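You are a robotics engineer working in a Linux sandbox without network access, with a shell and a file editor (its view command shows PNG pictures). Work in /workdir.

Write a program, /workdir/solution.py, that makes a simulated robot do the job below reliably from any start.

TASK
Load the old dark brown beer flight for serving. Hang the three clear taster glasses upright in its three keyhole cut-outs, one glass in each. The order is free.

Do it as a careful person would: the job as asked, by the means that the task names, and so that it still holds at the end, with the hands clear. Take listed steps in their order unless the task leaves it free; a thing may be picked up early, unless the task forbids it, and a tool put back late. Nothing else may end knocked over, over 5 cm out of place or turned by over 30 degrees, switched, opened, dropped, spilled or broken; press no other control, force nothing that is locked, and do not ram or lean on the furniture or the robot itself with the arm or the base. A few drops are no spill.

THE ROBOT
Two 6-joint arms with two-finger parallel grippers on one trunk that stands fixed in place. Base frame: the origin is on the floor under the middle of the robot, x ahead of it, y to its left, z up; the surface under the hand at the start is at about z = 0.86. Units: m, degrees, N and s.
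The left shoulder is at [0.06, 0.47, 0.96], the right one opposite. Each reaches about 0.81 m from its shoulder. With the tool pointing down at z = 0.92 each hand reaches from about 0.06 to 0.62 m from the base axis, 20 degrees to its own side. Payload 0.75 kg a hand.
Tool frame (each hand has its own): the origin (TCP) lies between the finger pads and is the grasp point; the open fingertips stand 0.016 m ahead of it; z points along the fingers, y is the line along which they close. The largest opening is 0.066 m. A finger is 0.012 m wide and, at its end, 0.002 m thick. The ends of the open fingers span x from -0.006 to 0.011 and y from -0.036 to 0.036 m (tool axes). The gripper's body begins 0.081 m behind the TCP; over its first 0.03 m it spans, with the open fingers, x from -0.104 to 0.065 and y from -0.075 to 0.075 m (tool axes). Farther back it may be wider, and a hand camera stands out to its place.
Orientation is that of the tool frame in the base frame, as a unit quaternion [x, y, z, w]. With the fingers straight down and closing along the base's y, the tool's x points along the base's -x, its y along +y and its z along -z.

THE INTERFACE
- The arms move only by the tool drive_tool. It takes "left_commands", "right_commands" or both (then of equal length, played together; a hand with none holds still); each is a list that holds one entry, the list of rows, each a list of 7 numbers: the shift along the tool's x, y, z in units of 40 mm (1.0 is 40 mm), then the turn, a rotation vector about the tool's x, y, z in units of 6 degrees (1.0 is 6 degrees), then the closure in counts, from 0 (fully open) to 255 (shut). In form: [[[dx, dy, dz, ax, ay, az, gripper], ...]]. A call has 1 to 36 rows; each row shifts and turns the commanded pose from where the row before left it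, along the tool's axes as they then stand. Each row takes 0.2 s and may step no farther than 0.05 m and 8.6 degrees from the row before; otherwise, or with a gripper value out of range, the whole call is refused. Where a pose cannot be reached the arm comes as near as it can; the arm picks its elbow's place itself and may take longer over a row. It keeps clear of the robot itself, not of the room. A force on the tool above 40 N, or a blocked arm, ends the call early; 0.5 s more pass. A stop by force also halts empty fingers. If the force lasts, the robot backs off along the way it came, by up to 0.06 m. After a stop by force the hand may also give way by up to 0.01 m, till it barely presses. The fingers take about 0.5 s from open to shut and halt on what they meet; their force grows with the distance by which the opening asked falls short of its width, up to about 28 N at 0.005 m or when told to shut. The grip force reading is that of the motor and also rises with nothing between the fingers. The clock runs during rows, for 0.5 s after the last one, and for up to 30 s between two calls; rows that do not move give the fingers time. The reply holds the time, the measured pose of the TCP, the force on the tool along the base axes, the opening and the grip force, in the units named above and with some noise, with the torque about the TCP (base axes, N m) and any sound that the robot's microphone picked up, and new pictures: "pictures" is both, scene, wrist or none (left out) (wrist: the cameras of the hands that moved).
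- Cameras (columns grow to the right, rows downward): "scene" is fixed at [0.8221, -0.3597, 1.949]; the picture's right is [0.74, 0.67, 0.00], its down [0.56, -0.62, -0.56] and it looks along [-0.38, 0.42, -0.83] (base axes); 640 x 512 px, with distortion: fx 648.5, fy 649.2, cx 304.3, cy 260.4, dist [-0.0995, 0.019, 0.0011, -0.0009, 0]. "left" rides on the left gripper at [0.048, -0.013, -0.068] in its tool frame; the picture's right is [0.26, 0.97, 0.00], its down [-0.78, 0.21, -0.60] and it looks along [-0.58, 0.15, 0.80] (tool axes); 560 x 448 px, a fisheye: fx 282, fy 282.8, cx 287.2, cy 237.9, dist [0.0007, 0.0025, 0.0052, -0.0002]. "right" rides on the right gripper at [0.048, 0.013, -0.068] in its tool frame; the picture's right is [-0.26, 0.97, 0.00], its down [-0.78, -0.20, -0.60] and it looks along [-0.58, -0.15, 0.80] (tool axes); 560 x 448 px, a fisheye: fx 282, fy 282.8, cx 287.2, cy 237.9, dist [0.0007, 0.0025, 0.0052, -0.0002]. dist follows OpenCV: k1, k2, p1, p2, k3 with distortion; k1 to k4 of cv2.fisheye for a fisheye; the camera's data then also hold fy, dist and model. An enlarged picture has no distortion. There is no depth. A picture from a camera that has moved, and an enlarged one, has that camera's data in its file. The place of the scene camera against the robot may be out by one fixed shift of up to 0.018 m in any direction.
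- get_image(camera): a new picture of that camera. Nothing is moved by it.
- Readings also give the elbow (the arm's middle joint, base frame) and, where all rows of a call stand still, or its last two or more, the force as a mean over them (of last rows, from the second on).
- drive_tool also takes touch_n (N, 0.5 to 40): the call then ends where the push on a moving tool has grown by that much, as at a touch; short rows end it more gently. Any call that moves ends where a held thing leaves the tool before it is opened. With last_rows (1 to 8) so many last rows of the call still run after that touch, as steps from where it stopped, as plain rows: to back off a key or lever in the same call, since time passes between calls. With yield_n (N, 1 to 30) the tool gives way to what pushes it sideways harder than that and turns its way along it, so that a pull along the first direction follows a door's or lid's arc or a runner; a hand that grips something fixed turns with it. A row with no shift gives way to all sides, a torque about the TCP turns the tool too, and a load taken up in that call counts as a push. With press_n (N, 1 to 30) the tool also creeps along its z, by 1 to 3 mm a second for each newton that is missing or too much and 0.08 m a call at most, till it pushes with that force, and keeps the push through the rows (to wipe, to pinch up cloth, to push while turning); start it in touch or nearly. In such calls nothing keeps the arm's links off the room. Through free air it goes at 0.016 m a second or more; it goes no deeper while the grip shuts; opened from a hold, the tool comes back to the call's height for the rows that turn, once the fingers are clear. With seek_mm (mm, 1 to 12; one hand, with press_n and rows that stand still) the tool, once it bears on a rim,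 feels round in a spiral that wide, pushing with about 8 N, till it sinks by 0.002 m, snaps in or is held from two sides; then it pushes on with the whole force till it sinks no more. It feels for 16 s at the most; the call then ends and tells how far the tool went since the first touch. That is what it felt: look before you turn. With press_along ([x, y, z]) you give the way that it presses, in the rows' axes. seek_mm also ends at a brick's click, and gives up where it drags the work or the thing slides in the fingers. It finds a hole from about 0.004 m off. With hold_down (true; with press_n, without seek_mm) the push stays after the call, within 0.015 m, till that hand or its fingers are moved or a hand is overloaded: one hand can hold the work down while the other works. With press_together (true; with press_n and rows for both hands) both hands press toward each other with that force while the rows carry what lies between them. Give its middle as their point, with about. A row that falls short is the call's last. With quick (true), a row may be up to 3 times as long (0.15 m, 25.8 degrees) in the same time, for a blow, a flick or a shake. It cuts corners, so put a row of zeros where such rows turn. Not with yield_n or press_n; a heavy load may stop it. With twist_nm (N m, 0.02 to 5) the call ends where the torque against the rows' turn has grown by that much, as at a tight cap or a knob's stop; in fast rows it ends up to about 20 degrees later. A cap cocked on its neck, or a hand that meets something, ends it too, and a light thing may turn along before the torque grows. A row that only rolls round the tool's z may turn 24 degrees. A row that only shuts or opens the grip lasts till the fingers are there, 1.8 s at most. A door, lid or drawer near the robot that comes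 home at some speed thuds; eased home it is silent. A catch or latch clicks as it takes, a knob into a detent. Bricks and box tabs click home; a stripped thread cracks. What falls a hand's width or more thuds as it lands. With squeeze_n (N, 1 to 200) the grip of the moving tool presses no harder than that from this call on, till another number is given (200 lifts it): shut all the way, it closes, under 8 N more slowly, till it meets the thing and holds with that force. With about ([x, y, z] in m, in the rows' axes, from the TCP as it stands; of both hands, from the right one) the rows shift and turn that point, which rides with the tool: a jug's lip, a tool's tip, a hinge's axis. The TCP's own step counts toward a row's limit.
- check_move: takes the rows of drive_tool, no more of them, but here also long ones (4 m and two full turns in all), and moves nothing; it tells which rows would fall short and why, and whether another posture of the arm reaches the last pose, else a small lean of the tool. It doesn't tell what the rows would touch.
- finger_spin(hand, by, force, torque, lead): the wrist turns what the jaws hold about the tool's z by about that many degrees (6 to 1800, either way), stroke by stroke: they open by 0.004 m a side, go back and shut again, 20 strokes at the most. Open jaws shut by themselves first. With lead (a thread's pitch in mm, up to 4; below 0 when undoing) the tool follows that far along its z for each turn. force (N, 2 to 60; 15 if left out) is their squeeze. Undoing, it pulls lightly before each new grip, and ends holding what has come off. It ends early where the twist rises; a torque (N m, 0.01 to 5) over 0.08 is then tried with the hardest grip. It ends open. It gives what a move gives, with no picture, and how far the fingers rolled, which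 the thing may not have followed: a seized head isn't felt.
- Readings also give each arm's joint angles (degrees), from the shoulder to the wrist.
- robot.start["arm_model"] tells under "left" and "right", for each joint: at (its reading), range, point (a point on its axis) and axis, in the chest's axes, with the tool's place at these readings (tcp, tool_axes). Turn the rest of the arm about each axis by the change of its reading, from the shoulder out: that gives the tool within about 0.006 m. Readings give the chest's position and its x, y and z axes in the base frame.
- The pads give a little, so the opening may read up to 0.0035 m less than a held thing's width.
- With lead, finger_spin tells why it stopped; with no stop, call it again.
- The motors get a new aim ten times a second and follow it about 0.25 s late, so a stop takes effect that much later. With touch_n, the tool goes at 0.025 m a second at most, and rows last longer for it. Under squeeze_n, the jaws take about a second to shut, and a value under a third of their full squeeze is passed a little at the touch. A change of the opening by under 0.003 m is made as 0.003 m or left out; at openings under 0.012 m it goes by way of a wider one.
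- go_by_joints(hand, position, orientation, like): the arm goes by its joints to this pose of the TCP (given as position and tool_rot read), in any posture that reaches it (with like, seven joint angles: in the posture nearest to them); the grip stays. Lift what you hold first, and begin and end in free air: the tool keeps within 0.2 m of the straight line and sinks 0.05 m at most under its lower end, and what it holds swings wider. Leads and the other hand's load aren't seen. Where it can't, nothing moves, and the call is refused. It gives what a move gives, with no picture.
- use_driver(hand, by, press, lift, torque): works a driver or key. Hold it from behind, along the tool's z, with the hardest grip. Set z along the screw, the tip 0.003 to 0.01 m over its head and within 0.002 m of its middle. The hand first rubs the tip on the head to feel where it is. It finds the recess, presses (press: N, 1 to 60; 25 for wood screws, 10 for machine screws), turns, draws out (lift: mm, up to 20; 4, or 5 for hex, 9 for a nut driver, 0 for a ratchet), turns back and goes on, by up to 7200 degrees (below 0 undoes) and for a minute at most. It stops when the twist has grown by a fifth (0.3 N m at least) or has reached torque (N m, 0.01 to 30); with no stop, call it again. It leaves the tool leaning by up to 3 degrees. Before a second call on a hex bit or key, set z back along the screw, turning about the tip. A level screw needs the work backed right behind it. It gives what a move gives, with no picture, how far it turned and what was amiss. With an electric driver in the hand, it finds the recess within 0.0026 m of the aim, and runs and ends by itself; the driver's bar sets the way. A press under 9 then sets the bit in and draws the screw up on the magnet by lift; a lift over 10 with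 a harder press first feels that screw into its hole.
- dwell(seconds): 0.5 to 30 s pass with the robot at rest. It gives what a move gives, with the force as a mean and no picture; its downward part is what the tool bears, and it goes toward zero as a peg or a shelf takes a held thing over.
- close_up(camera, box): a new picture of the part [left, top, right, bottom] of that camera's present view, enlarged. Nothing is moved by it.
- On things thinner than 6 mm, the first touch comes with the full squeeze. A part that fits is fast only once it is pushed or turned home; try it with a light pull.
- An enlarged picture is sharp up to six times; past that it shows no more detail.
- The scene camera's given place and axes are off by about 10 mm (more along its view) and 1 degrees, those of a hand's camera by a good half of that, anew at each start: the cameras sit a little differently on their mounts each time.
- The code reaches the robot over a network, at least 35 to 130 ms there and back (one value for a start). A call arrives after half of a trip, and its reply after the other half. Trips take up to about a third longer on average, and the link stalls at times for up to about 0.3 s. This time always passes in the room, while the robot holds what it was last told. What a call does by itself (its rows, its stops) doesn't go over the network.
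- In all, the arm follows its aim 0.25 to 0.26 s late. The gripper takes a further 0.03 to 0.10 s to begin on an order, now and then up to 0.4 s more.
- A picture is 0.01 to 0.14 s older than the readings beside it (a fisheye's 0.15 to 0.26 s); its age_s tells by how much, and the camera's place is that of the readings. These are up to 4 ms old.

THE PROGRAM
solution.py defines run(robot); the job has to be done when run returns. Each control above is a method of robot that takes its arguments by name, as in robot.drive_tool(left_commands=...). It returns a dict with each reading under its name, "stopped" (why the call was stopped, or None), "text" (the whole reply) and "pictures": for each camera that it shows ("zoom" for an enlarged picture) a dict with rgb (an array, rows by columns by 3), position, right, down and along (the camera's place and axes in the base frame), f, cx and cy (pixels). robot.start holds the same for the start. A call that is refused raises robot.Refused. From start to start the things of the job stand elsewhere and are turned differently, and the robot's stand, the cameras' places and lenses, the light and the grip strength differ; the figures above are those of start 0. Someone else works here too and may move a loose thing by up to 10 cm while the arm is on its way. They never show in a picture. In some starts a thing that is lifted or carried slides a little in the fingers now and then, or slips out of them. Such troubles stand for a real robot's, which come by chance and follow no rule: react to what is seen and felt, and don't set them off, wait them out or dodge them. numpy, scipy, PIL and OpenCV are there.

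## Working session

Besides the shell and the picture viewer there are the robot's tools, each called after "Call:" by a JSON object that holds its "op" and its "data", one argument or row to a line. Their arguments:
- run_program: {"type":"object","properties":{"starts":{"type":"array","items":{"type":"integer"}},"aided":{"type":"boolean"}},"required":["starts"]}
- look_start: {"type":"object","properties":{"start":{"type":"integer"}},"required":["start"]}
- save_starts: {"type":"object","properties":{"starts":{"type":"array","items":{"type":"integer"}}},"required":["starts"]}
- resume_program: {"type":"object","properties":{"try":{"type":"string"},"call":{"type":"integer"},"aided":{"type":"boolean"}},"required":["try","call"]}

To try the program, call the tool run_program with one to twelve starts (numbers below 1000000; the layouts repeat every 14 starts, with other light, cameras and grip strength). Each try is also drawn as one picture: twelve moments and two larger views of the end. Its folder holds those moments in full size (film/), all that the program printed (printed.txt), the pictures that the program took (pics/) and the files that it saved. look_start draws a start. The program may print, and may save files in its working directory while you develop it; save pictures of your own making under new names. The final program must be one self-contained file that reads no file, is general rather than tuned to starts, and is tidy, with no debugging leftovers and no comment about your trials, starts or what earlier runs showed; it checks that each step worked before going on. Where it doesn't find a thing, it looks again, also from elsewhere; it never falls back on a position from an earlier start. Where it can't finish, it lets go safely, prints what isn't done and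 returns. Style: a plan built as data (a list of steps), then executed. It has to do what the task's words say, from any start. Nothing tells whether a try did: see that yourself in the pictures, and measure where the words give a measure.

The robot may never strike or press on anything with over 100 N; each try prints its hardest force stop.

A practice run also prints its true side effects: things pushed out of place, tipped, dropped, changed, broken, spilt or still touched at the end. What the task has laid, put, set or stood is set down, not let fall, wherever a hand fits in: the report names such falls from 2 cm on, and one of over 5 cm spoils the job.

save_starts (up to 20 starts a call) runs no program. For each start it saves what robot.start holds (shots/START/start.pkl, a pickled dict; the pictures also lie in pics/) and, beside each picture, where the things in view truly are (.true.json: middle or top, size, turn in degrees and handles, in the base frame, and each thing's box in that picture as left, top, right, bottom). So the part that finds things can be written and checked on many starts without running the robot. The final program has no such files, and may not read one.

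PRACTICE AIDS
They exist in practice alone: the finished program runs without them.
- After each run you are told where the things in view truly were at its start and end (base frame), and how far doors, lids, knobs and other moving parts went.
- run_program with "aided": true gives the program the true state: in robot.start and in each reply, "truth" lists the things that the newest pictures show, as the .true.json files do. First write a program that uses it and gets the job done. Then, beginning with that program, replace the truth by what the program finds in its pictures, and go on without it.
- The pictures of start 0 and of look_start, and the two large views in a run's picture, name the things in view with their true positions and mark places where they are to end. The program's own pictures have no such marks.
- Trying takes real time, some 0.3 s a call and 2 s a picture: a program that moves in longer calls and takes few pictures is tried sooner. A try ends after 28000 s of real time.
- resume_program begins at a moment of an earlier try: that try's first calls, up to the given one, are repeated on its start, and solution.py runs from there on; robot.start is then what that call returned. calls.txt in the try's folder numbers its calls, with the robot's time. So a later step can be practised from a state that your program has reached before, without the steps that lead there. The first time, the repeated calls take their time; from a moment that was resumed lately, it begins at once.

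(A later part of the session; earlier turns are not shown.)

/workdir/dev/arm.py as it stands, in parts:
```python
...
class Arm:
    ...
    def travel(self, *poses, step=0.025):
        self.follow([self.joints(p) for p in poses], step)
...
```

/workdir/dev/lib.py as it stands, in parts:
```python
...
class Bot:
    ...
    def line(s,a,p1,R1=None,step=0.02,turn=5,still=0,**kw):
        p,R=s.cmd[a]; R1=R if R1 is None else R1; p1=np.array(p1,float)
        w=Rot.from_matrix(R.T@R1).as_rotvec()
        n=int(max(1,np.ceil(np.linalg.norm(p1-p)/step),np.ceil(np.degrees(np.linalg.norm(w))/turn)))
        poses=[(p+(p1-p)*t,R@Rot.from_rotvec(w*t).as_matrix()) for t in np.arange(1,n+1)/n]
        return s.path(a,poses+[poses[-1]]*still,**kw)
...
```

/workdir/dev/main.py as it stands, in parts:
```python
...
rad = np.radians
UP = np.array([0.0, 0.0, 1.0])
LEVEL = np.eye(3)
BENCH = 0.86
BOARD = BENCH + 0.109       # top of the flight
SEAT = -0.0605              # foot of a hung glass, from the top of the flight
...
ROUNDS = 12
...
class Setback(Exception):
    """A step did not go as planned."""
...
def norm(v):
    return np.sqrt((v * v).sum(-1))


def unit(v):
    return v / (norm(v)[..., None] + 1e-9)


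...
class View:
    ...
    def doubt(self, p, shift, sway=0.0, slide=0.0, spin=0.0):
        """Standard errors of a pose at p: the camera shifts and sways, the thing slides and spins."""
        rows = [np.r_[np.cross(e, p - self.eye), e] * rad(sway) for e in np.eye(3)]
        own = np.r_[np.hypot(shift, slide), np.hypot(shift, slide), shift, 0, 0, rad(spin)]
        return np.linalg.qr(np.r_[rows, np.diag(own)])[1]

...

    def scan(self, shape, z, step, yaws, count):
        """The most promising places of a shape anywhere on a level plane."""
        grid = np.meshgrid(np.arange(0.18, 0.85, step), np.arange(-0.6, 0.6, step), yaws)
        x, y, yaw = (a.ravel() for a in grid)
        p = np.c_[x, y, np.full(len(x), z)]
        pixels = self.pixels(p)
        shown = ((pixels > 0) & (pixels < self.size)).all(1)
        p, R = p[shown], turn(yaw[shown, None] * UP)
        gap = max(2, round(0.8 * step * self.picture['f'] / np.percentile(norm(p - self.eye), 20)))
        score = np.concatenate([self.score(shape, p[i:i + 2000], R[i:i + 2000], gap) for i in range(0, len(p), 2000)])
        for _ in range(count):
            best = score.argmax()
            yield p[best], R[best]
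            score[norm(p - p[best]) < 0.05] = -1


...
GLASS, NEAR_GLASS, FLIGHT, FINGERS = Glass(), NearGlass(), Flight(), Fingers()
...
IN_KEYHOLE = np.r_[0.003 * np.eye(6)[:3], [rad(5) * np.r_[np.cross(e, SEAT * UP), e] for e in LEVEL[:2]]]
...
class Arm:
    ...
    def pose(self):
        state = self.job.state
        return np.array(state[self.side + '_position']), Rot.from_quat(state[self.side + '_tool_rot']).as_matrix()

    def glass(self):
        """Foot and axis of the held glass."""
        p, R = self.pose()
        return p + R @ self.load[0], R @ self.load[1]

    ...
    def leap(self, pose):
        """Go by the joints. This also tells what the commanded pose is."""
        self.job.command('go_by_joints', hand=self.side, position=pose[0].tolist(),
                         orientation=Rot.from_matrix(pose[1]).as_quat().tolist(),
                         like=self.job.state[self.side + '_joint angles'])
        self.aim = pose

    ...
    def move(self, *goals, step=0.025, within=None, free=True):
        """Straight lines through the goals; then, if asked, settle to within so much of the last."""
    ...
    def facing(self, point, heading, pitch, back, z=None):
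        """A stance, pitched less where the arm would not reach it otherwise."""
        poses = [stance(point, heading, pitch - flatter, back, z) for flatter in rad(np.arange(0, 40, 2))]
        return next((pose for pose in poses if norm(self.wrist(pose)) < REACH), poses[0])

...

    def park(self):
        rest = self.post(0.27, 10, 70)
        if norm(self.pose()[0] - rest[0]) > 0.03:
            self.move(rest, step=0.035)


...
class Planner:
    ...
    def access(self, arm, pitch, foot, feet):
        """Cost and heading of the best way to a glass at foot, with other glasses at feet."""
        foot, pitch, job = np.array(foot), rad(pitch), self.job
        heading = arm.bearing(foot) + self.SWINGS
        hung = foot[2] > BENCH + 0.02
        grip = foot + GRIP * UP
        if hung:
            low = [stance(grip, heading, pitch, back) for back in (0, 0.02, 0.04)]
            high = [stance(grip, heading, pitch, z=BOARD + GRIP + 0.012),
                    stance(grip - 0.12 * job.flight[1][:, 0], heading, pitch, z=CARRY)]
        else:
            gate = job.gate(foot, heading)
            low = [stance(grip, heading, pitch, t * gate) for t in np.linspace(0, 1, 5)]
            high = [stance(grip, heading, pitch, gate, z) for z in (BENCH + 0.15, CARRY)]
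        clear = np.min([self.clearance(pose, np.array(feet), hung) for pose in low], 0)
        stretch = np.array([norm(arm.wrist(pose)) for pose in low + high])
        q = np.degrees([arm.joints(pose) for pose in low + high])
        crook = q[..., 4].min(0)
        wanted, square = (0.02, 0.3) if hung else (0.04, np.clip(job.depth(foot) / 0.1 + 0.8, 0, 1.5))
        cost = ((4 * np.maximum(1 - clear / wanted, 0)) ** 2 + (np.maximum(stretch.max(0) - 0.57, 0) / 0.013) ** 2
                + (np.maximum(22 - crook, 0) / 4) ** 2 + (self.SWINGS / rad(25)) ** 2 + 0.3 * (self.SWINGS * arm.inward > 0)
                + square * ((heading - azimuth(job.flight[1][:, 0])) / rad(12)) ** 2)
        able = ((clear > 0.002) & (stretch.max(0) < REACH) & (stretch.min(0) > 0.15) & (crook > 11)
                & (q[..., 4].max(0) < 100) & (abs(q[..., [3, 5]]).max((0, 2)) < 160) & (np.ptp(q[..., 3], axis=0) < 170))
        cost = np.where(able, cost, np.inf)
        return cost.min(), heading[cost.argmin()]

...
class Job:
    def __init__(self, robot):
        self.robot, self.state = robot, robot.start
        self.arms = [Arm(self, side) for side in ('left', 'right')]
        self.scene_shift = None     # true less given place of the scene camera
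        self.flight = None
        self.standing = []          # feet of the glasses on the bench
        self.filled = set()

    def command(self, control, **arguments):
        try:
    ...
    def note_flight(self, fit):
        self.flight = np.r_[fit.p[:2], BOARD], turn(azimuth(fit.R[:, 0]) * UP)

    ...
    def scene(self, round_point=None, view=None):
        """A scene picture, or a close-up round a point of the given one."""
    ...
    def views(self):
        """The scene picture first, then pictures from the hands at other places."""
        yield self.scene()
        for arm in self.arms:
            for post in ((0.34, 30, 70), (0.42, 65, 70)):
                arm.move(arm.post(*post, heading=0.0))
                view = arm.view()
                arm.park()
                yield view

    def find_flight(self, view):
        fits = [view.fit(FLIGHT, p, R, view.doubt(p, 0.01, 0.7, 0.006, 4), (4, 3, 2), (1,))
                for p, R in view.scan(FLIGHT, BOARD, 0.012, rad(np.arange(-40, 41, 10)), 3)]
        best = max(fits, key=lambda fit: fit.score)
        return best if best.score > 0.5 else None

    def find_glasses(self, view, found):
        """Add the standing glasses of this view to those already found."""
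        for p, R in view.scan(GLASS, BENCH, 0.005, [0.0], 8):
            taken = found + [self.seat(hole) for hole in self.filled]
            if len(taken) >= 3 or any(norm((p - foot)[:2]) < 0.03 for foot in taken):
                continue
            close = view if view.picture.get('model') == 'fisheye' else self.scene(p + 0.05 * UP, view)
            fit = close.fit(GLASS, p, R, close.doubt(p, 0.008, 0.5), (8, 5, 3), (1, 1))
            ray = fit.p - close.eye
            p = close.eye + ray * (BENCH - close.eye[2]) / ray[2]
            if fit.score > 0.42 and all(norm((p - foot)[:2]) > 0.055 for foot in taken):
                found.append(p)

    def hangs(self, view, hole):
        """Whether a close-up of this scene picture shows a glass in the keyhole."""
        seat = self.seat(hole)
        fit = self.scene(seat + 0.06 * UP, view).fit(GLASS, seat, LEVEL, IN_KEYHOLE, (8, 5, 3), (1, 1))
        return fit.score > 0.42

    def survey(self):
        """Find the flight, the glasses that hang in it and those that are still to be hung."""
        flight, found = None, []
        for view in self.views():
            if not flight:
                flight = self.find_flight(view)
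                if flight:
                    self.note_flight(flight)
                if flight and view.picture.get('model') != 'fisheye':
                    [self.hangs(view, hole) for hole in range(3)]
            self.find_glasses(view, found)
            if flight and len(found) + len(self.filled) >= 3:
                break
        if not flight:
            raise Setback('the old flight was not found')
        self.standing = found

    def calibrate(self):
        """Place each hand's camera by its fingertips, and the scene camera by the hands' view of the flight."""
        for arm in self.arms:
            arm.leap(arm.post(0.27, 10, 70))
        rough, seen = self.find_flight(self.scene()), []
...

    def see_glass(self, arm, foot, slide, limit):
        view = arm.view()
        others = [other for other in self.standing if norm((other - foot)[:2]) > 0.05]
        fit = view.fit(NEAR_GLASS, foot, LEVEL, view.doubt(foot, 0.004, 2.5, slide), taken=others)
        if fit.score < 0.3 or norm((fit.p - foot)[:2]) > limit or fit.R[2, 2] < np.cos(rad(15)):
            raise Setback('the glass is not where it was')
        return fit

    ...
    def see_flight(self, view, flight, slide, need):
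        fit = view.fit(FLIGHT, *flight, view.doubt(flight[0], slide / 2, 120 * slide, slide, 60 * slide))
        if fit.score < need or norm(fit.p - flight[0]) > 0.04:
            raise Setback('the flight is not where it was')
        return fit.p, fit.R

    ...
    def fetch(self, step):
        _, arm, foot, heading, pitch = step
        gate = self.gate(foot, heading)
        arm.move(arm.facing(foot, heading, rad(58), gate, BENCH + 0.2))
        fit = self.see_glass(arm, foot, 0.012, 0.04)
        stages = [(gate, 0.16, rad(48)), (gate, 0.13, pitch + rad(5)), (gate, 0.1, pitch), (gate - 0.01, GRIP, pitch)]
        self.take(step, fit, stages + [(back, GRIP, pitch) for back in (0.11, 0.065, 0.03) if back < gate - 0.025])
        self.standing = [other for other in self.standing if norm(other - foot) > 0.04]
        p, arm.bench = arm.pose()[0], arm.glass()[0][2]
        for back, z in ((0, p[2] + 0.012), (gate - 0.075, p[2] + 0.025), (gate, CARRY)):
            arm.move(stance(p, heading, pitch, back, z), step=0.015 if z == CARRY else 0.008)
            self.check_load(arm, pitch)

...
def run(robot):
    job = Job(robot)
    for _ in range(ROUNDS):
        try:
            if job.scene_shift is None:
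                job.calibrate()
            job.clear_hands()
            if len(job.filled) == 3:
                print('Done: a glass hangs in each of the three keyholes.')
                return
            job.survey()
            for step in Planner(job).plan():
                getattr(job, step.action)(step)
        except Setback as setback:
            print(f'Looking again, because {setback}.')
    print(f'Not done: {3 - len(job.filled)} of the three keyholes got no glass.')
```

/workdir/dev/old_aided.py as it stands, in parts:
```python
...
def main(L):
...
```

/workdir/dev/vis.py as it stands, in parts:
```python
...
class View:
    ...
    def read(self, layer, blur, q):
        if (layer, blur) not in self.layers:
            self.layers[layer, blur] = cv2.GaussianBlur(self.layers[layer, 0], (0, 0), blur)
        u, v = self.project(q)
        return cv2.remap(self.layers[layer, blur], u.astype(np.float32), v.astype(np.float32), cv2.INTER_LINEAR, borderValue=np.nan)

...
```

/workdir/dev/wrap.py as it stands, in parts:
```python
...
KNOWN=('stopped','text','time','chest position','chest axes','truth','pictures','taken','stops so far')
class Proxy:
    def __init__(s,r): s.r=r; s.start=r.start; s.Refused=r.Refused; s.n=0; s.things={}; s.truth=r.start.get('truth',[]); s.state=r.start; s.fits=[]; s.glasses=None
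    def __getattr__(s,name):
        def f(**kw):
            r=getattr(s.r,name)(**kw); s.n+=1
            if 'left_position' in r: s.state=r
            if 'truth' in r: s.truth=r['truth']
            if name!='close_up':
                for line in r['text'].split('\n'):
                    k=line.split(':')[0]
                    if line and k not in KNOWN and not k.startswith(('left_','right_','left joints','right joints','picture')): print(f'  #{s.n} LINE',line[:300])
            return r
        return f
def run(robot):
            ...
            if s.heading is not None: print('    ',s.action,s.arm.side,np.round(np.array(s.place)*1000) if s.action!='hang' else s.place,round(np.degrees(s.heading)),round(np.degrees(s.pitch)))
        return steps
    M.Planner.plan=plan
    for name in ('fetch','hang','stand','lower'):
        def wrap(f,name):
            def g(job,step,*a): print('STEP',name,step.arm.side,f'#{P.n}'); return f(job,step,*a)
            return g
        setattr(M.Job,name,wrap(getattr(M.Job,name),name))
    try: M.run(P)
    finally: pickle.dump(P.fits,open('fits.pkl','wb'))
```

```bash
cd /workdir; sed -n 1,62p runs/011_start4/printed.txt | grep -v "move \(left\|right\)" | cut -c1-200; sed -n 221,300p runs/011_start4/printed.txt | grep -v "move \(left\|right\)\|take/see_glass" | cut -c1-200
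```

```text
  #3 t=3.5 calibrate/find_flight Flight s=0.71 d=[ -0.1 -10.2   6.8] tilt=[ 0.1 -0.6]
  #5 t=8.6 run/calibrate ingers s=0.89 d=[-0.  -7.  -3.2] tilt=[ 1.9 -0.5]
  #6 t=8.6 run/calibrate Flight s=0.66 d=[ -7.1 -19.2 -29.3] tilt=[3.4 2.3] E=[-23.2 -31.3 -22.5] true=[0.683, 0.05] -90.0
  #9 t=17.5 run/calibrate ingers s=0.95 d=[ 5.8  3.3 -1.6] tilt=[1.9 0.3]
  #10 t=17.5 run/calibrate Flight s=0.48 d=[  5.   19.8 -18.4] tilt=[ 1.7 -0.8]
  #12 t=22.7 survey/find_flight Flight s=0.70 d=[-6.  -5.3  5.4] tilt=[ 0.2 -0.5]
  #13 t=22.7 survey/hangs Glass s=0.39 d=[ -1.9 -27.4   5.6] tilt=[ 6.  24.5] E=[151.9  81.7  48.2] true=[0.482, 0.034, 0.913] 0
  #14 t=22.7 survey/hangs Glass s=0.34 d=[  5.1 -26.3  -4.1] tilt=[-2.9 16.4] E=[150.5 -14.6  41.7] true=[0.482, 0.034, 0.913] 0
  #15 t=22.7 survey/hangs Glass s=0.26 d=[  8.2 -20.6   2.1] tilt=[-4.7 12.5] E=[-39.4 136.5  48.6] true=[0.673, -0.205, 0.913] 0
  #16 t=22.7 survey/find_glasses Glass s=0.74 d=[-2.7 -0.9  1.5] tilt=[-0.3 -0.7] E=[-21.  -16.6   1. ] true=[0.673, -0.205, 0.913] 0
  #17 t=22.7 survey/find_glasses Glass s=0.71 d=[-0.2 -3.5  5.5] tilt=[ 0.3 -0.1] E=[-22.  -17.7   5. ] true=[0.482, 0.034, 0.913] 0
  #26 t=31.8 survey/find_glasses Glass s=0.49 d=[-23.6  17.1 -19. ] tilt=[ 0.6 -0.3] E=[-15.  -42.2 -19.5] true=[0.482, 0.034, 0.913] 0
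  #29 t=41.8 survey/find_glasses Glass s=0.52 d=[ 12.3 -10.2 -12. ] tilt=[ 0.2 -0.1] E=[-41.5   0.7 -12.5] true=[0.424, -0.151, 0.913] 0
PLAN 2.2s [630.  31. 969.] shift [-1.1  0.3 -6.8] mounts [array([ 1.1,  6.9, -3.3]), array([ 6.2, -2.2, -1.8])]
     fetch left [462.  23. 860.] -27 30
     hang left 1 -23 30
     fetch left [ 374. -141.  860.] -42 30
     hang left 0 -10 30
     fetch right [ 653. -220.  860.] 2 30
     hang right 2 21 30
STEP fetch left #29
  #31 t=48.6 fetch/see_glass rGlass s=0.69 d=[ 12.9  11.8 -11.8] tilt=[ 2.2 -0. ] E=[ -5.    0.3 -12.3] true=[0.482, 0.034, 0.913] 0
  #34 t=52.5 take/see_glass rGlass s=0.67 d=[8.2 8.1 2.9] tilt=[ 1.4 -0.6] E=[ 2.5  7.9 -9.4] true=[0.482, 0.034, 0.913] 0
  #36 t=55.7 take/see_glass rGlass s=0.64 d=[8.6 9.  1.9] tilt=[ 1.5 -1.4] E=[11.1 16.1 -7.5] true=[0.482, 0.034, 0.913] 0
  #38 t=58.6 take/see_glass rGlass s=0.50 d=[10.6  1.   0.1] tilt=[-3.2 -0.3] E=[17.4 18.1 -7.5] true=[0.482, 0.034, 0.913] 0
  #40 t=60.8 take/see_glass rGlass s=0.48 d=[-5.2  1.4  4.2] tilt=[ 0.4 -0.8] E=[15.5 19.1 -3.2] true=[0.482, 0.034, 0.913] 0
  #45 t=66.6 take/see_glass rGlass s=0.55 d=[-2.8  0.5  1.4] tilt=[ 1.9 -2. ] E=[14.1 18.5 -1.8] true=[0.482, 0.034, 0.913] 0
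  #47 t=69.7 take/see_glass rGlass s=0.60 d=[-1.  -0.8  0.4] tilt=[ 1.8 -1.4] E=[13.  18.3 -1.3] true=[0.482, 0.034, 0.913] 0
  #49 t=71.6 take/see_glass rGlass s=0.58 d=[ 0.4  0.3 -0.2] tilt=[ 0.8 -1.3] E=[12.5 18.7 -1.5] true=[0.482, 0.034, 0.913] 0
  #51 t=73.9 take/see_load rGlass s=0.61 d=[-2.6  0.2 -0.7] tilt=[ 2.2 -0.3] E=[12.7 18.9 -0.8] true=[0.481, 0.034, 0.913] 2 w=[0.059, 0.066]
  #53 t=76.0 check_load/see_load rGlass s=0.59 d=[-1.2  0.  -0.6] tilt=[2.1 0.1] E=[11.8 18.7 -1.2] true=[0.482, 0.035, 0.925] 2 w=[0.059, 0.066]
  #55 t=78.1 check_load/see_load rGlass s=0.58 d=[-0.9  0.3 -0.2] tilt=[ 2.3 -0.3] E=[11.7 18.1 -1.9] true=[0.481, 0.034, 0.94] 1 w=[0.059, 0.066]
  #57 t=82.2 check_load/see_load rGlass s=0.59 d=[ 0.  -0.3 -0.7] tilt=[ 2.1 -0.2] E=[ 6.9 13.8 -4.5] true=[0.42, 0.075, 1.061] 1 w=[0.059, 0.066]
STEP hang left #57
  #59 t=84.9 check_load/see_load rGlass s=0.59 d=[ 0.7 -0.4 -0.3] tilt=[-0.   0.1] E=[ 7.5 14.7 -5.8] true=[0.483, 0.019, 1.062] 2 w=[0.059, 0.066]
  #60 t=84.9 hang/find_flight Flight s=0.71 d=[-5.3 -2.8  4.4] tilt=[ 0.1 -0.5] E=[-21.3 -16.8   4.4] true=[0.683, 0.05] -90.0
  #62 t=88.6 check_load/see_load rGlass s=0.58 d=[ 0.2 -0.   0.2] tilt=[0.4 0.1] E=[ 8.1 15.3 -4.6] true=[0.501, 0.017, 1.045] 2 w=[0.059, 0.066]
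  #62 t=88.6 hang/see_flight Flight s=0.47 d=[ 23.8  33.1 -10. ] tilt=[ 1.5 -1.7] E=[  1.9  13.8 -10. ] true=[0.683, 0.05] -90.0
Looking again, because the flight is not where it was.
  #63 t=88.6 clear_hands/see_load rGlass s=0.59 d=[1.5 0.2 0.7] tilt=[ 0.1 -0.1] E=[ 8.2 15.3 -5. ] true=[0.502, 0.017, 1.046] 2 w=[0.059, 0.066]
STEP stand left #65
  #67 t=96.1 stand/see_load rGlass s=0.52 d=[-2.4  0.4  1. ] tilt=[2.7 0. ] E=[ 7.3 13.6 -2.5] true=[0.421, 0.136, 1.061] 2 w=[0.059, 0.066]
  #69 t=99.6 stand/see_load rGlass s=0.51 d=[ 0.5  0.1 -0.8] tilt=[-0.7  0.3] E=[11.1 17.7 -1.4] true=[0.422, 0.135, 0.972] 2 w=[0.059, 0.066]
  #71 t=102.3 stand/see_load rGlass s=0.60 d=[-0.8  0.1  0. ] tilt=[-0.4  0.5] E=[12.3 19.1  0. ] true=[0.416, 0.13, 0.926] 2 w=[0.059, 0.066]
  #74 t=106.6 let_go/see_load rGlass s=0.57 d=[-1.8 -1.1  2. ] tilt=[ 0.5 -1.6] E=[12.9 19.1 -0.7] true=[0.419, 0.13, 0.913] 0 w=[0.066, 0.066]
  #82 t=117.6 let_go/see_glass rGlass s=0.51 d=[-2.7  1.9  0.3] tilt=[ 1.2 -3. ] E=[13.7 20.2 -1.5] true=[0.417, 0.13, 0.913] 0
  #85 t=126.5 survey/find_flight Flight s=0.72 d=[-6.  -4.2  5.1] tilt=[ 0.4 -0.5]
  #86 t=126.5 survey/hangs Glass s=0.41 d=[  9.  -27.9   4.8] tilt=[-3.  22.4] E=[219.5 -15.6  48.6] true=[0.417, 0.13, 0.913] 0
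  #87 t=126.5 survey/hangs Glass s=0.27 d=[  5.5 -24.9  -5.2] tilt=[-2.4 15.6] E=[-39.7 226.1  40.7] true=[0.673, -0.205, 0.913] 0
  #88 t=126.5 survey/hangs Glass s=0.28 d=[-26.4  14.5  -0.6] tilt=[ 18.4 -10.5] E=[-52.8 151.7  43.7] true=[0.673, -0.205, 0.913] 0
  #89 t=126.5 survey/find_glasses Glass s=0.73 d=[-4.  -1.8  2.4] tilt=[-0.2 -0.7] E=[-22.2 -17.4   1.9] true=[0.673, -0.205, 0.913] 0
PLAN 1.8s [631.  34. 969.] shift [-1.1  0.3 -6.8] mounts [array([ 1.1,  6.9, -3.3]), array([ 6.2, -2.2, -1.8])]
     fetch left [399. 123. 860.] -31 30
     hang left 1 -22 30
     fetch left [ 374. -138.  860.] -42 30
     hang left 0 -10 30
     fetch right [ 653. -220.  860.] 2 30
     hang right 2 21 30
STEP fetch left #319
  #321 t=456.3 fetch/see_glass rGlass s=0.70 d=[  9.6   5.4 -10.6] tilt=[2.3 0.6] E=[ -6.8  -0.6 -11.1] true=[0.417, 0.13, 0.913] 0
  #341 t=481.4 take/see_load rGlass s=0.62 d=[-0.9  0.   0.5] tilt=[ 0.7 -1.3] E=[12.5 18.2  0.7] true=[0.418, 0.13, 0.913] 0 w=[0.0593, 0.066]
  #343 t=483.4 check_load/see_load rGlass s=0.61 d=[-0.4 -0.4  1.4] tilt=[ 1.7 -1.1] E=[13.3 17.6  1.3] true=[0.417, 0.13, 0.923] 0 w=[0.0593, 0.066]
  #345 t=485.6 check_load/see_load rGlass s=0.59 d=[ 0.5 -0.5 -0.6] tilt=[ 0.9 -1. ] E=[12.7 16.3  0.4] true=[0.418, 0.132, 0.938] 0 w=[0.0593, 0.066]
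  #347 t=489.7 check_load/see_load rGlass s=0.57 d=[ 0.9 -0.3 -0.4] tilt=[-0.  -0.7] E=[ 5.4 11.9 -4.4] true=[0.361, 0.175, 1.062] 2 w=[0.0593, 0.066]
STEP hang left #347
  #349 t=493.2 check_load/see_load rGlass s=0.58 d=[ 0.9  0.1 -0.2] tilt=[-0.3  0. ] E=[ 6.9 14.3 -5.6] true=[0.485, 0.021, 1.061] 3 w=[0.0593, 0.066]
  #350 t=493.2 hang/find_flight Flight s=0.69 d=[-3.4 -0.9  2.5] tilt=[ 0.2 -0.5] E=[-19.4 -14.9   2.5] true=[0.683, 0.05] -90.0
  #352 t=496.6 check_load/see_load rGlass s=0.54 d=[ 0.2 -0.3  0.2] tilt=[0.3 0. ] E=[ 7.5 14.3 -5.4] true=[0.502, 0.022, 1.047] 2 w=[0.0593, 0.066]
  #352 t=496.6 hang/see_flight Flight s=0.50 d=[ 24.4  29.6 -11.1] tilt=[ 1.6 -1.6] E=[  3.7  13.4 -11.1] true=[0.683, 0.05] -90.0
  #354 t=500.3 check_load/see_load rGlass s=0.54 d=[-1.1  0.8  0.3] tilt=[ 2.  -1.6] E=[ 6.  15.  -3.8] true=[0.564, 0.048, 1.029] 1 w=[0.0593, 0.066]
  #354 t=500.3 hang/see_flight Flight s=0.48 d=[ 0.8 -1.9  3. ] tilt=[ 1.4 -1.2] E=[ 4.5 11.5 -8.1] true=[0.683, 0.05] -90.0
  #358 t=506.8 check_load/see_load rGlass s=0.54 d=[ 2.3  0.3 -0.2] tilt=[ 0.5 -1.6] E=[ 7.7 12.7 -2.7] true=[0.651, 0.048, 1.023] 1 w=[0.0593, 0.066]
STEP lower left #358
  #362 t=512.3 lower/see_load rGlass s=0.58 d=[-1.1 -0.5 -0. ] tilt=[ 1.8 -1.1] E=[ 7.1 13.8 -2.6] true=[0.65, 0.047, 0.986] 1 w=[0.0593, 0.066]
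  #364 t=515.3 lower/see_load rGlass s=0.55 d=[-0.8 -0.3  0.1] tilt=[ 1.8 -1.4] E=[ 7.9 14.5 -2.2] true=[0.651, 0.049, 0.963] 1 w=[0.0593, 0.066]
  #366 t=517.2 lower/see_load rGlass s=0.54 d=[-0.4  0.2 -0.1] tilt=[ 1.5 -1.2] E=[ 8.2 15.  -2.5] true=[0.65, 0.049, 0.963] 1 w=[0.0593, 0.066]
  #369 t=521.0 let_go/see_load rGlass s=0.47 d=[ 0.8 -1.1  0.7] tilt=[ 1.2 -0.4] E=[ 8.7 14.7 -2.8] true=[0.65, 0.049, 0.963] 1 w=[0.066, 0.066]
  #371 t=524.7 let_go/see_glass rGlass s=0.50 d=[ 0.5  1.4 -1.3] tilt=[ 1.3 -1.4] E=[ 8.9 15.7 -4.5] true=[0.65, 0.049, 0.963] 1
  #374 t=530.0 inspect/see_flight Flight s=0.69 d=[-15.8 -15.9  -4.2] tilt=[ 2.3 -0.1] E=[-10.3  -3.4 -12.3] true=[0.682, 0.049] -90.0
  #374 t=530.0 hang/inspect rGlass s=0.52 d=[0.7 2.1 2.3] tilt=[ 0.3 -0.5] E=[-10.7  -1.7 -12. ] true=[0.65, 0.049, 0.963] 1
  #376 t=534.7 survey/find_flight Flight s=0.70 d=[-5.3 -3.6  3.5] tilt=[ 0.2 -0.6]
  #377 t=534.7 survey/hangs Glass s=0.41 d=[  3.3 -34.9   3.5] tilt=[ 1.  28.8] E=[-15.1  64.8  -5.6] true=[0.65, 0.049, 0.963] 1
  #378 t=534.7 survey/hangs Glass s=0.58 d=[3.7 7.9 3.1] tilt=[-1.3 -3. ] E=[-16.8 -11.5   1. ] true=[0.65, 0.049, 0.963] 1
  #379 t=534.7 survey/hangs Glass s=0.23 d=[ 11.3 -15.6  -1.8] tilt=[-5.8 10.5] E=[ -13.3 -112.6   -5. ] true=[0.65, 0.049, 0.963] 1
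  #380 t=534.7 survey/find_glasses Glass s=0.71 d=[-3.6 -1.5  2.2] tilt=[-0.2 -0.7] E=[-21.8 -17.1   1.7] true=[0.673, -0.205, 0.913] 0
  #393 t=553.5 survey/find_glasses Glass s=0.51 d=[-6.3 -0.   1.6] tilt=[ 0.1 -0.1] E=[ 23.8 -34.1 -48.9] true=[0.65, 0.049, 0.963] 1
  #393 t=553.5 survey/find_glasses Glass s=0.55 d=[ 13.7 -11.4 -12.9] tilt=[0.3 0.2] E=[-40.1  -0.3 -13.4] true=[0.424, -0.151, 0.913] 0
STEP fetch left #393
  #395 t=560.0 fetch/see_glass rGlass s=0.66 d=[ 44.4 -17.5 -14.8] tilt=[1.8 0. ] E=[ -4.3  -4.8 -15.3] true=[0.424, -0.151, 0.913] 0
Looking again, because the glass is not where it was.
  #398 t=567.2 survey/find_flight Flight s=0.71 d=[-6.7 -4.7  5.3] tilt=[ 0.4 -0.6]
  #399 t=567.2 survey/hangs Glass s=0.38 d=[  0.5 -32.2   2.7] tilt=[-0.1 29.3] E=[-20.9  66.9  -6.7] true=[0.65, 0.049, 0.963] 1
  #400 t=567.2 survey/hangs Glass s=0.59 d=[4.2 7.6 3.5] tilt=[-1.  -2.7] E=[-17.5 -12.7   1.5] true=[0.65, 0.049, 0.963] 1
  #401 t=567.2 survey/hangs Glass s=0.27 d=[ 10.7 -18.7  -1.4] tilt=[-5.4 12.4] E=[ -14.3 -115.    -4.9] true=[0.65, 0.049, 0.963] 1
  #402 t=567.2 survey/find_glasses Glass s=0.71 d=[-2.5 -0.9  1.2] tilt=[-0.3 -0.7] E=[-20.8 -16.5   0.7] true=[0.673, -0.205, 0.913] 0
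  #415 t=586.1 survey/find_glasses Glass s=0.53 d=[-3.6 -2.8  0.9] tilt=[0.4 0.1] E=[ 26.7 -31.7 -49.6] true=[0.65, 0.049, 0.963] 1
  #415 t=586.1 survey/find_glasses Glass s=0.51 d=[ 11.8  -9.7 -11.1] tilt=[0.1 0.3] E=[-42.2   1.6 -11.6] true=[0.424, -0.151, 0.913] 0
PLAN 0.4s [629.  31. 969.] shift [-1.1  0.3 -6.8] mounts [array([ 1.1,  6.9, -3.3]), array([ 6.2, -2.2, -1.8])]
     fetch left [ 374. -141.  860.] -42 30
     hang left 0 -11 30
     fetch right [ 653. -220.  860.] 2 30
     hang right 2 21 30
STEP fetch left #415
  #417 t=593.3 fetch/see_glass rGlass s=0.65 d=[ 44.1 -14.6 -14.9] tilt=[2.  0.2] E=[ -4.3  -4.5 -15.4] true=[0.424, -0.151, 0.913] 0
Looking again, because the glass is not where it was.
  #420 t=600.1 survey/find_flight Flight s=0.72 d=[-8.  -6.4  5.9] tilt=[ 0.2 -0.5]
  #421 t=600.1 survey/hangs Glass s=0.23 d=[ 13.6 -17.4  -2.3] tilt=[-9.9 12.4] E=[-17.7  64.5  -6.3] true=[0.65, 0.049, 0.963] 1
  #422 t=600.1 survey/hangs Glass s=0.59 d=[4.2 6.8 4.5] tilt=[-0.7 -2. ] E=[-18.5 -14.4   2.5] true=[0.65, 0.049, 0.963] 1
  #423 t=600.1 survey/hangs Glass s=0.26 d=[ 13.4 -17.    0.4] tilt=[-6.2 11.9] E=[ -14.1 -115.6   -3.1] true=[0.65, 0.049, 0.963] 1
```

```bash
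cd /workdir; cp dev/main.py dev/main_v3.py; python - <<'E'
import re
s=open('dev/main.py').read()
def rep(a,b):
    global s
    assert s.count(a)==1,(s.count(a),a)
    s=s.replace(a,b)

rep('''    def scan(self, shape, z, step, yaws, count):''','''    def align(self, flight):
        """Turn a hand's camera so that it sees the flight level and at its known angle. Returns where it then sees it."""
        p, R = flight
        fit = self.fit(FLIGHT, p, R, self.doubt(p, 0.008, 3, 0.02, 1))
        if fit.score > 0.25:
            error = fit.R @ R.T
            self.axes = error.T @ self.axes
            return self.eye + (fit.p - self.eye) @ error

    def in_line(self, a, b):
        """Whether two points cover each other in this picture, to within the radius of a glass."""
        return norm(np.cross(unit(a - self.eye), b - self.eye)) < 0.028

    def scan(self, shape, z, step, yaws, count):''')

rep('''    def park(self):
        rest = self.post(0.27, 10, 70)
        if norm(self.pose()[0] - rest[0]) > 0.03:
            self.move(rest, step=0.035)
''','''    def travel(self, goal):
        """To or from the rest, close past the shoulder."""
        self.move(self.post(0.27, 10, 70), goal, step=0.035)

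    def park(self):
        """Rest out to the side, where the arm hides nothing from the scene camera."""
        rest = self.post(0.27, -80, 70)
        if norm(self.pose()[0] - rest[0]) > 0.03:
            self.travel(rest)
''')

rep('''        able = ((clear > 0.002)''','''        for failed in job.failures:
            if failed.arm is arm and norm(failed.place - foot) < 0.03:
                cost += 3 + 4 * np.exp(-((heading - failed.heading) / rad(12)) ** 2)
        able = ((clear > 0.002)''')
rep('''        self.filled = set()
''','''        self.filled = set()
        self.failures = []          # steps that went wrong, to be done another way next time
''')
rep('''                arm.move(arm.post(*post, heading=0.0))
                view = arm.view()
                arm.park()
                yield view
''','''                arm.travel(arm.post(*post, heading=0.0))
                view = arm.view()
                arm.park()
                if self.flight:
                    view.align(self.flight)
                yield view
''')
a=s.index('    def find_glasses'); b=s.index('    def see_glass')
s=s[:a]+'''    def find_glasses(self, view, found):
        """Add the standing glasses of this view to those already found."""
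        def known(p):
            return any(norm((p - foot)[:2]) < 0.045 or view.in_line(p + 0.05 * UP, foot + 0.05 * UP)
                       for foot in found + [self.seat(hole) for hole in self.filled])

        for p, R in view.scan(GLASS, BENCH, 0.005, [0.0], 8):
            if len(found) + len(self.filled) >= 3 or known(p):
                continue
            close = view if view.picture.get('model') == 'fisheye' else self.scene(p + 0.05 * UP, view)
            fit = close.fit(GLASS, p, R, close.doubt(p, 0.008, 0.5), (8, 5, 3), (1, 1))
            p = np.r_[fit.p[:2], BENCH]
            if fit.score > 0.45 and abs(fit.p[2] - BENCH) < 0.025 and not known(p):
                found.append(p)

    def hangs(self, view, hole):
        """Whether a close-up of this scene picture shows a glass in the keyhole."""
        seat = self.seat(hole)
        fit = self.scene(seat + 0.06 * UP, view).fit(GLASS, seat, LEVEL, IN_KEYHOLE, (8, 5, 3), (1, 1))
        return fit.score > 0.5 and norm(fit.p - SEAT * -fit.R[:, 2] - self.seat(hole, z=0)) < 0.015

    def survey(self):
        """Find the flight, the glasses that hang in it and those that are still to be hung."""
        flight, found = None, []
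        for view in self.views():
            if not flight:
                flight = self.find_flight(view)
                if flight:
                    self.note_flight(flight)
                if flight and view.picture.get('model') != 'fisheye':
                    self.filled |= {hole for hole in range(3) if self.hangs(view, hole)}
            self.find_glasses(view, found)
            if flight and len(found) + len(self.filled) >= 3:
                break
        if not flight:
            raise Setback('the old flight was not found')
        self.standing = found

    def calibrate(self):
        """Place each hand's camera by its fingertips, and the scene camera by the hands' view of the flight."""
        for arm in self.arms:
            arm.leap(arm.post(0.27, 10, 70))
            arm.park()
        rough, shifts = self.find_flight(self.scene()), []
        if rough:
            self.note_flight(rough)
        for arm in self.arms:
            for post in ((0.41, 58, 88), (0.47, 55, 88), (0.45, 70, 80)):
                arm.travel(arm.post(*post, heading=rad(10) * arm.inward))
                p, R = arm.pose()
                tips = arm.view().fit(FINGERS, p, R, 0.005 * np.eye(6)[:3], (10, 6, 3, 2, 1.5))
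                if tips.score > 0.65:
                    arm.mount = arm.mount + (p - tips.p) @ R
                    break
            else:
                raise Setback(f'the {arm.side} camera does not show its fingertips')
            seen = rough and arm.view().align(self.flight)
            if seen is not None:
                shifts.append(np.r_[seen[:2], BOARD] - rough.p)
            arm.park()
        self.scene_shift = np.mean(shifts, 0) if shifts else np.zeros(3)

'''+s[b:]
s=s.replace("fit.p - SEAT * -fit.R[:, 2] - self.seat(hole, z=0)","fit.p - SEAT * fit.R[:, 2] - self.seat(hole, z=0)")
rep("norm(fit.p - flight[0]) > 0.04:","norm(fit.p - flight[0]) > 0.03 + 3 * slide:")
rep('''        arm.move(arm.facing(foot, heading, rad(58), gate, BENCH + 0.2))
        fit = self.see_glass(arm, foot, 0.012, 0.04)''','''        arm.travel(arm.facing(foot, heading, rad(58), gate, BENCH + 0.2))
        fit = self.see_glass(arm, foot, 0.012, 0.045)''')
rep('''    for _ in range(ROUNDS):
        try:''','''    for _ in range(ROUNDS):
        step = None
        try:''')
rep('''            print(f'Looking again, because {setback}.')''','''            print(f'Looking again, because {setback}.')
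            if step and step.heading is not None:
                job.failures.append(step._replace(place=job.seat(step.place)) if step.action == 'hang' else step)''')
open('dev/main.py','w').write(s)
E
cat solution.py; cat dev/tplan.py | head -40
```

```text
import sys; sys.path.insert(0,'/workdir/dev')
from wrap import run
import sys,pickle,time; sys.path.insert(0,'dev')
from main import *
from obst import FL
import json
np.set_printoptions(precision=3,suppress=True)
class R: pass
for i in range(14):
    r=R(); r.start=pickle.load(open(f'shots/{i}/start.pkl','rb')); job=Job(r)
    T=json.load(open(f'shots/{i}/pics/000_scene.true.json'))['things']
    job.flight=(np.r_[FL[i][0]-0.031,FL[i][1],BOARD],LEVEL); job.standing=[np.r_[t['centre'][:2],BENCH] for t in T if 'glass' in t['name']]
    t=time.time(); pl=Planner(job); steps=pl.plan()
    print(i,f'{time.time()-t:.1f}s',' | '.join(f"{s.action} {s.arm.side[0]} {s.place[:2] if s.action!='hang' else s.place} h{np.degrees(s.heading):.0f} sw{np.degrees(s.heading-s.arm.bearing(s.place if s.action!='hang' else job.seat(s.place))):.0f} p{np.degrees(s.pitch):.0f}" for s in steps if s.heading is not None))
v=View(r.start['pictures']['right'],np.zeros(3)); p,Rm=job.arms[1].pose(); f=v.fit(FINGERS,p,Rm,0.005*np.eye(6)[:3],(10,6,3,2,1.5)); print(f.score,(f.p-p)*1000)
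```

```bash
cd /workdir; python - <<'E'
s=open('dev/wrap.py').read()
s=s.replace("class Proxy:","""import builtins
LOG=[]
def print(*a):
    LOG.append(' '.join(str(x) for x in a))
def loud(*a):
    print(*a); builtins.print(*a)
class Proxy:""")
s=s.replace("print(f'  #{s.n} LINE',line[:300])","loud(f'  #{s.n} LINE',line[:160])")
s=s.replace("    try: M.run(P)\n    finally: pickle.dump(P.fits,open('fits.pkl','wb'))","""    M.print=lambda *a: loud(f'#{P.n}',*a)
    try: M.run(P)
    finally:
        pickle.dump(P.fits,open('fits.pkl','wb')); open('log.txt','w').write('\\n'.join(LOG)+'\\n')""")
open('dev/wrap.py','w').write(s)
E
python dev/tplan.py | cut -c1-250; df -h /workdir | tail -1; du -sh runs
```

```text
0 0.7s fetch l [0.443 0.336] h-4 sw15 p30 | hang l 2 h-25 sw15 p30 | fetch l [0.394 0.067] h-35 sw15 p30 | hang l 1 h-13 sw21 p30 | fetch l [ 0.457 -0.13 ] h-42 sw15 p30 | hang l 0 h-6 sw21 p30
1 0.7s fetch l [0.35  0.194] h-35 sw9 p30 | hang l 2 h-19 sw21 p30 | fetch l [ 0.414 -0.008] h-32 sw21 p30 | hang l 1 h-12 sw21 p30 | fetch l [ 0.406 -0.144] h-40 sw21 p30 | hang l 0 h-10 sw15 p30
2 0.6s fetch l [0.284 0.005] h-49 sw15 p30 | hang l 1 h-19 sw21 p30 | fetch l [0.418 0.3  ] h-16 sw9 p30 | hang l 0 h-13 sw21 p30 | fetch r [ 0.403 -0.218] h21 sw-15 p30 | hang r 2 h20 sw-21 p30
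3 1.2s fetch l [0.447 0.275] h-12 sw15 p30 | hang l 1 h-13 sw21 p30 | fetch l [ 0.346 -0.038] h-40 sw21 p30 | hang l 0 h-6 sw21 p30 | fetch r [ 0.424 -0.195] h22 sw-15 p25 | hang r 2 h21 sw-21 p25
4 1.9s fetch l [0.482 0.034] h-31 sw15 p25 | hang l 1 h-20 sw15 p25 | fetch l [ 0.424 -0.151] h-45 sw15 p30 | hang l 0 h-14 sw15 p30 | fetch r [ 0.673 -0.205] h2 sw-21 p25 | hang r 2 h21 sw-15 p25
5 0.7s fetch l [0.508 0.336] h-2 sw15 p30 | hang l 1 h-13 sw21 p30 | fetch l [0.415 0.034] h-30 sw21 p30 | hang l 0 h-6 sw21 p30 | fetch r [ 0.416 -0.205] h28 sw-9 p25 | hang r 2 h21 sw-21 p25
6 0.7s fetch l [0.353 0.251] h-28 sw9 p30 | hang l 1 h-17 sw21 p30 | fetch l [ 0.405 -0.016] h-34 sw21 p30 | hang l 0 h-10 sw21 p30 | fetch r [ 0.425 -0.202] h21 sw-15 p30 | hang r 2 h23 sw-15 p30
7 2.2s fetch l [0.44 0.32] h-7 sw15 p30 | hang l 1 h-13 sw21 p30 | fetch l [ 0.405 -0.122] h-39 sw21 p30 | hang l 0 h-6 sw21 p30 | fetch r [ 0.526 -0.172] h12 sw-21 p25 | hang r 2 h21 sw-21 p25
8 0.7s fetch l [0.364 0.184] h-28 sw15 p30 | hang l 2 h-25 sw15 p30 | fetch l [0.338 0.076] h-40 sw15 p30 | hang l 1 h-13 sw21 p30 | fetch l [ 0.382 -0.083] h-39 sw21 p30 | hang l 0 h-6 sw21 p30
9 0.7s fetch l [0.421 0.355] h-9 sw9 p30 | hang l 2 h-16 sw21 p30 | fetch l [0.393 0.137] h-30 sw15 p30 | hang l 1 h-10 sw21 p30 | fetch l [ 0.484 -0.03 ] h-29 sw21 p30 | hang l 0 h-8 sw15 p30
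10 1.1s fetch l [0.353 0.19 ] h-29 sw15 p30 | hang l 1 h-16 sw21 p30 | fetch l [ 0.42  -0.011] h-32 sw21 p30 | hang l 0 h-9 sw21 p30 | fetch r [ 0.491 -0.174] h7 sw-27 p30 | hang r 2 h23 sw-21 p30
11 2.6s fetch l [0.536 0.385] h5 sw15 p30 | hang l 1 h-10 sw21 p30 | fetch l [0.354 0.069] h-39 sw15 p30 | hang l 0 h-8 sw15 p30 | fetch r [ 0.588 -0.054] h17 sw-21 p15 | hang r 2 h29 sw-15 p15
12 0.7s fetch l [0.305 0.064] h-44 sw15 p30 | hang l 1 h-19 sw21 p30 | fetch r [ 0.344 -0.17 ] h32 sw-15 p30 | hang r 2 h20 sw-21 p30 | fetch l [0.441 0.289] h-10 sw15 p30 | hang l 0 h-13 sw21 p30
13 1.5s fetch l [0.325 0.212] h-35 sw9 p30 | hang l 1 h-13 sw21 p30 | fetch l [ 0.333 -0.087] h-43 sw21 p30 | hang l 0 h-6 sw21 p30 | fetch r [ 0.505 -0.168] h13 sw-21 p25 | hang r 2 h21 sw-21 p25
0.93614715 [-1.904 -7.247 -1.21 ]
/dev/vda        252G  3.9G   78G   5% /
2.3G	runs
```

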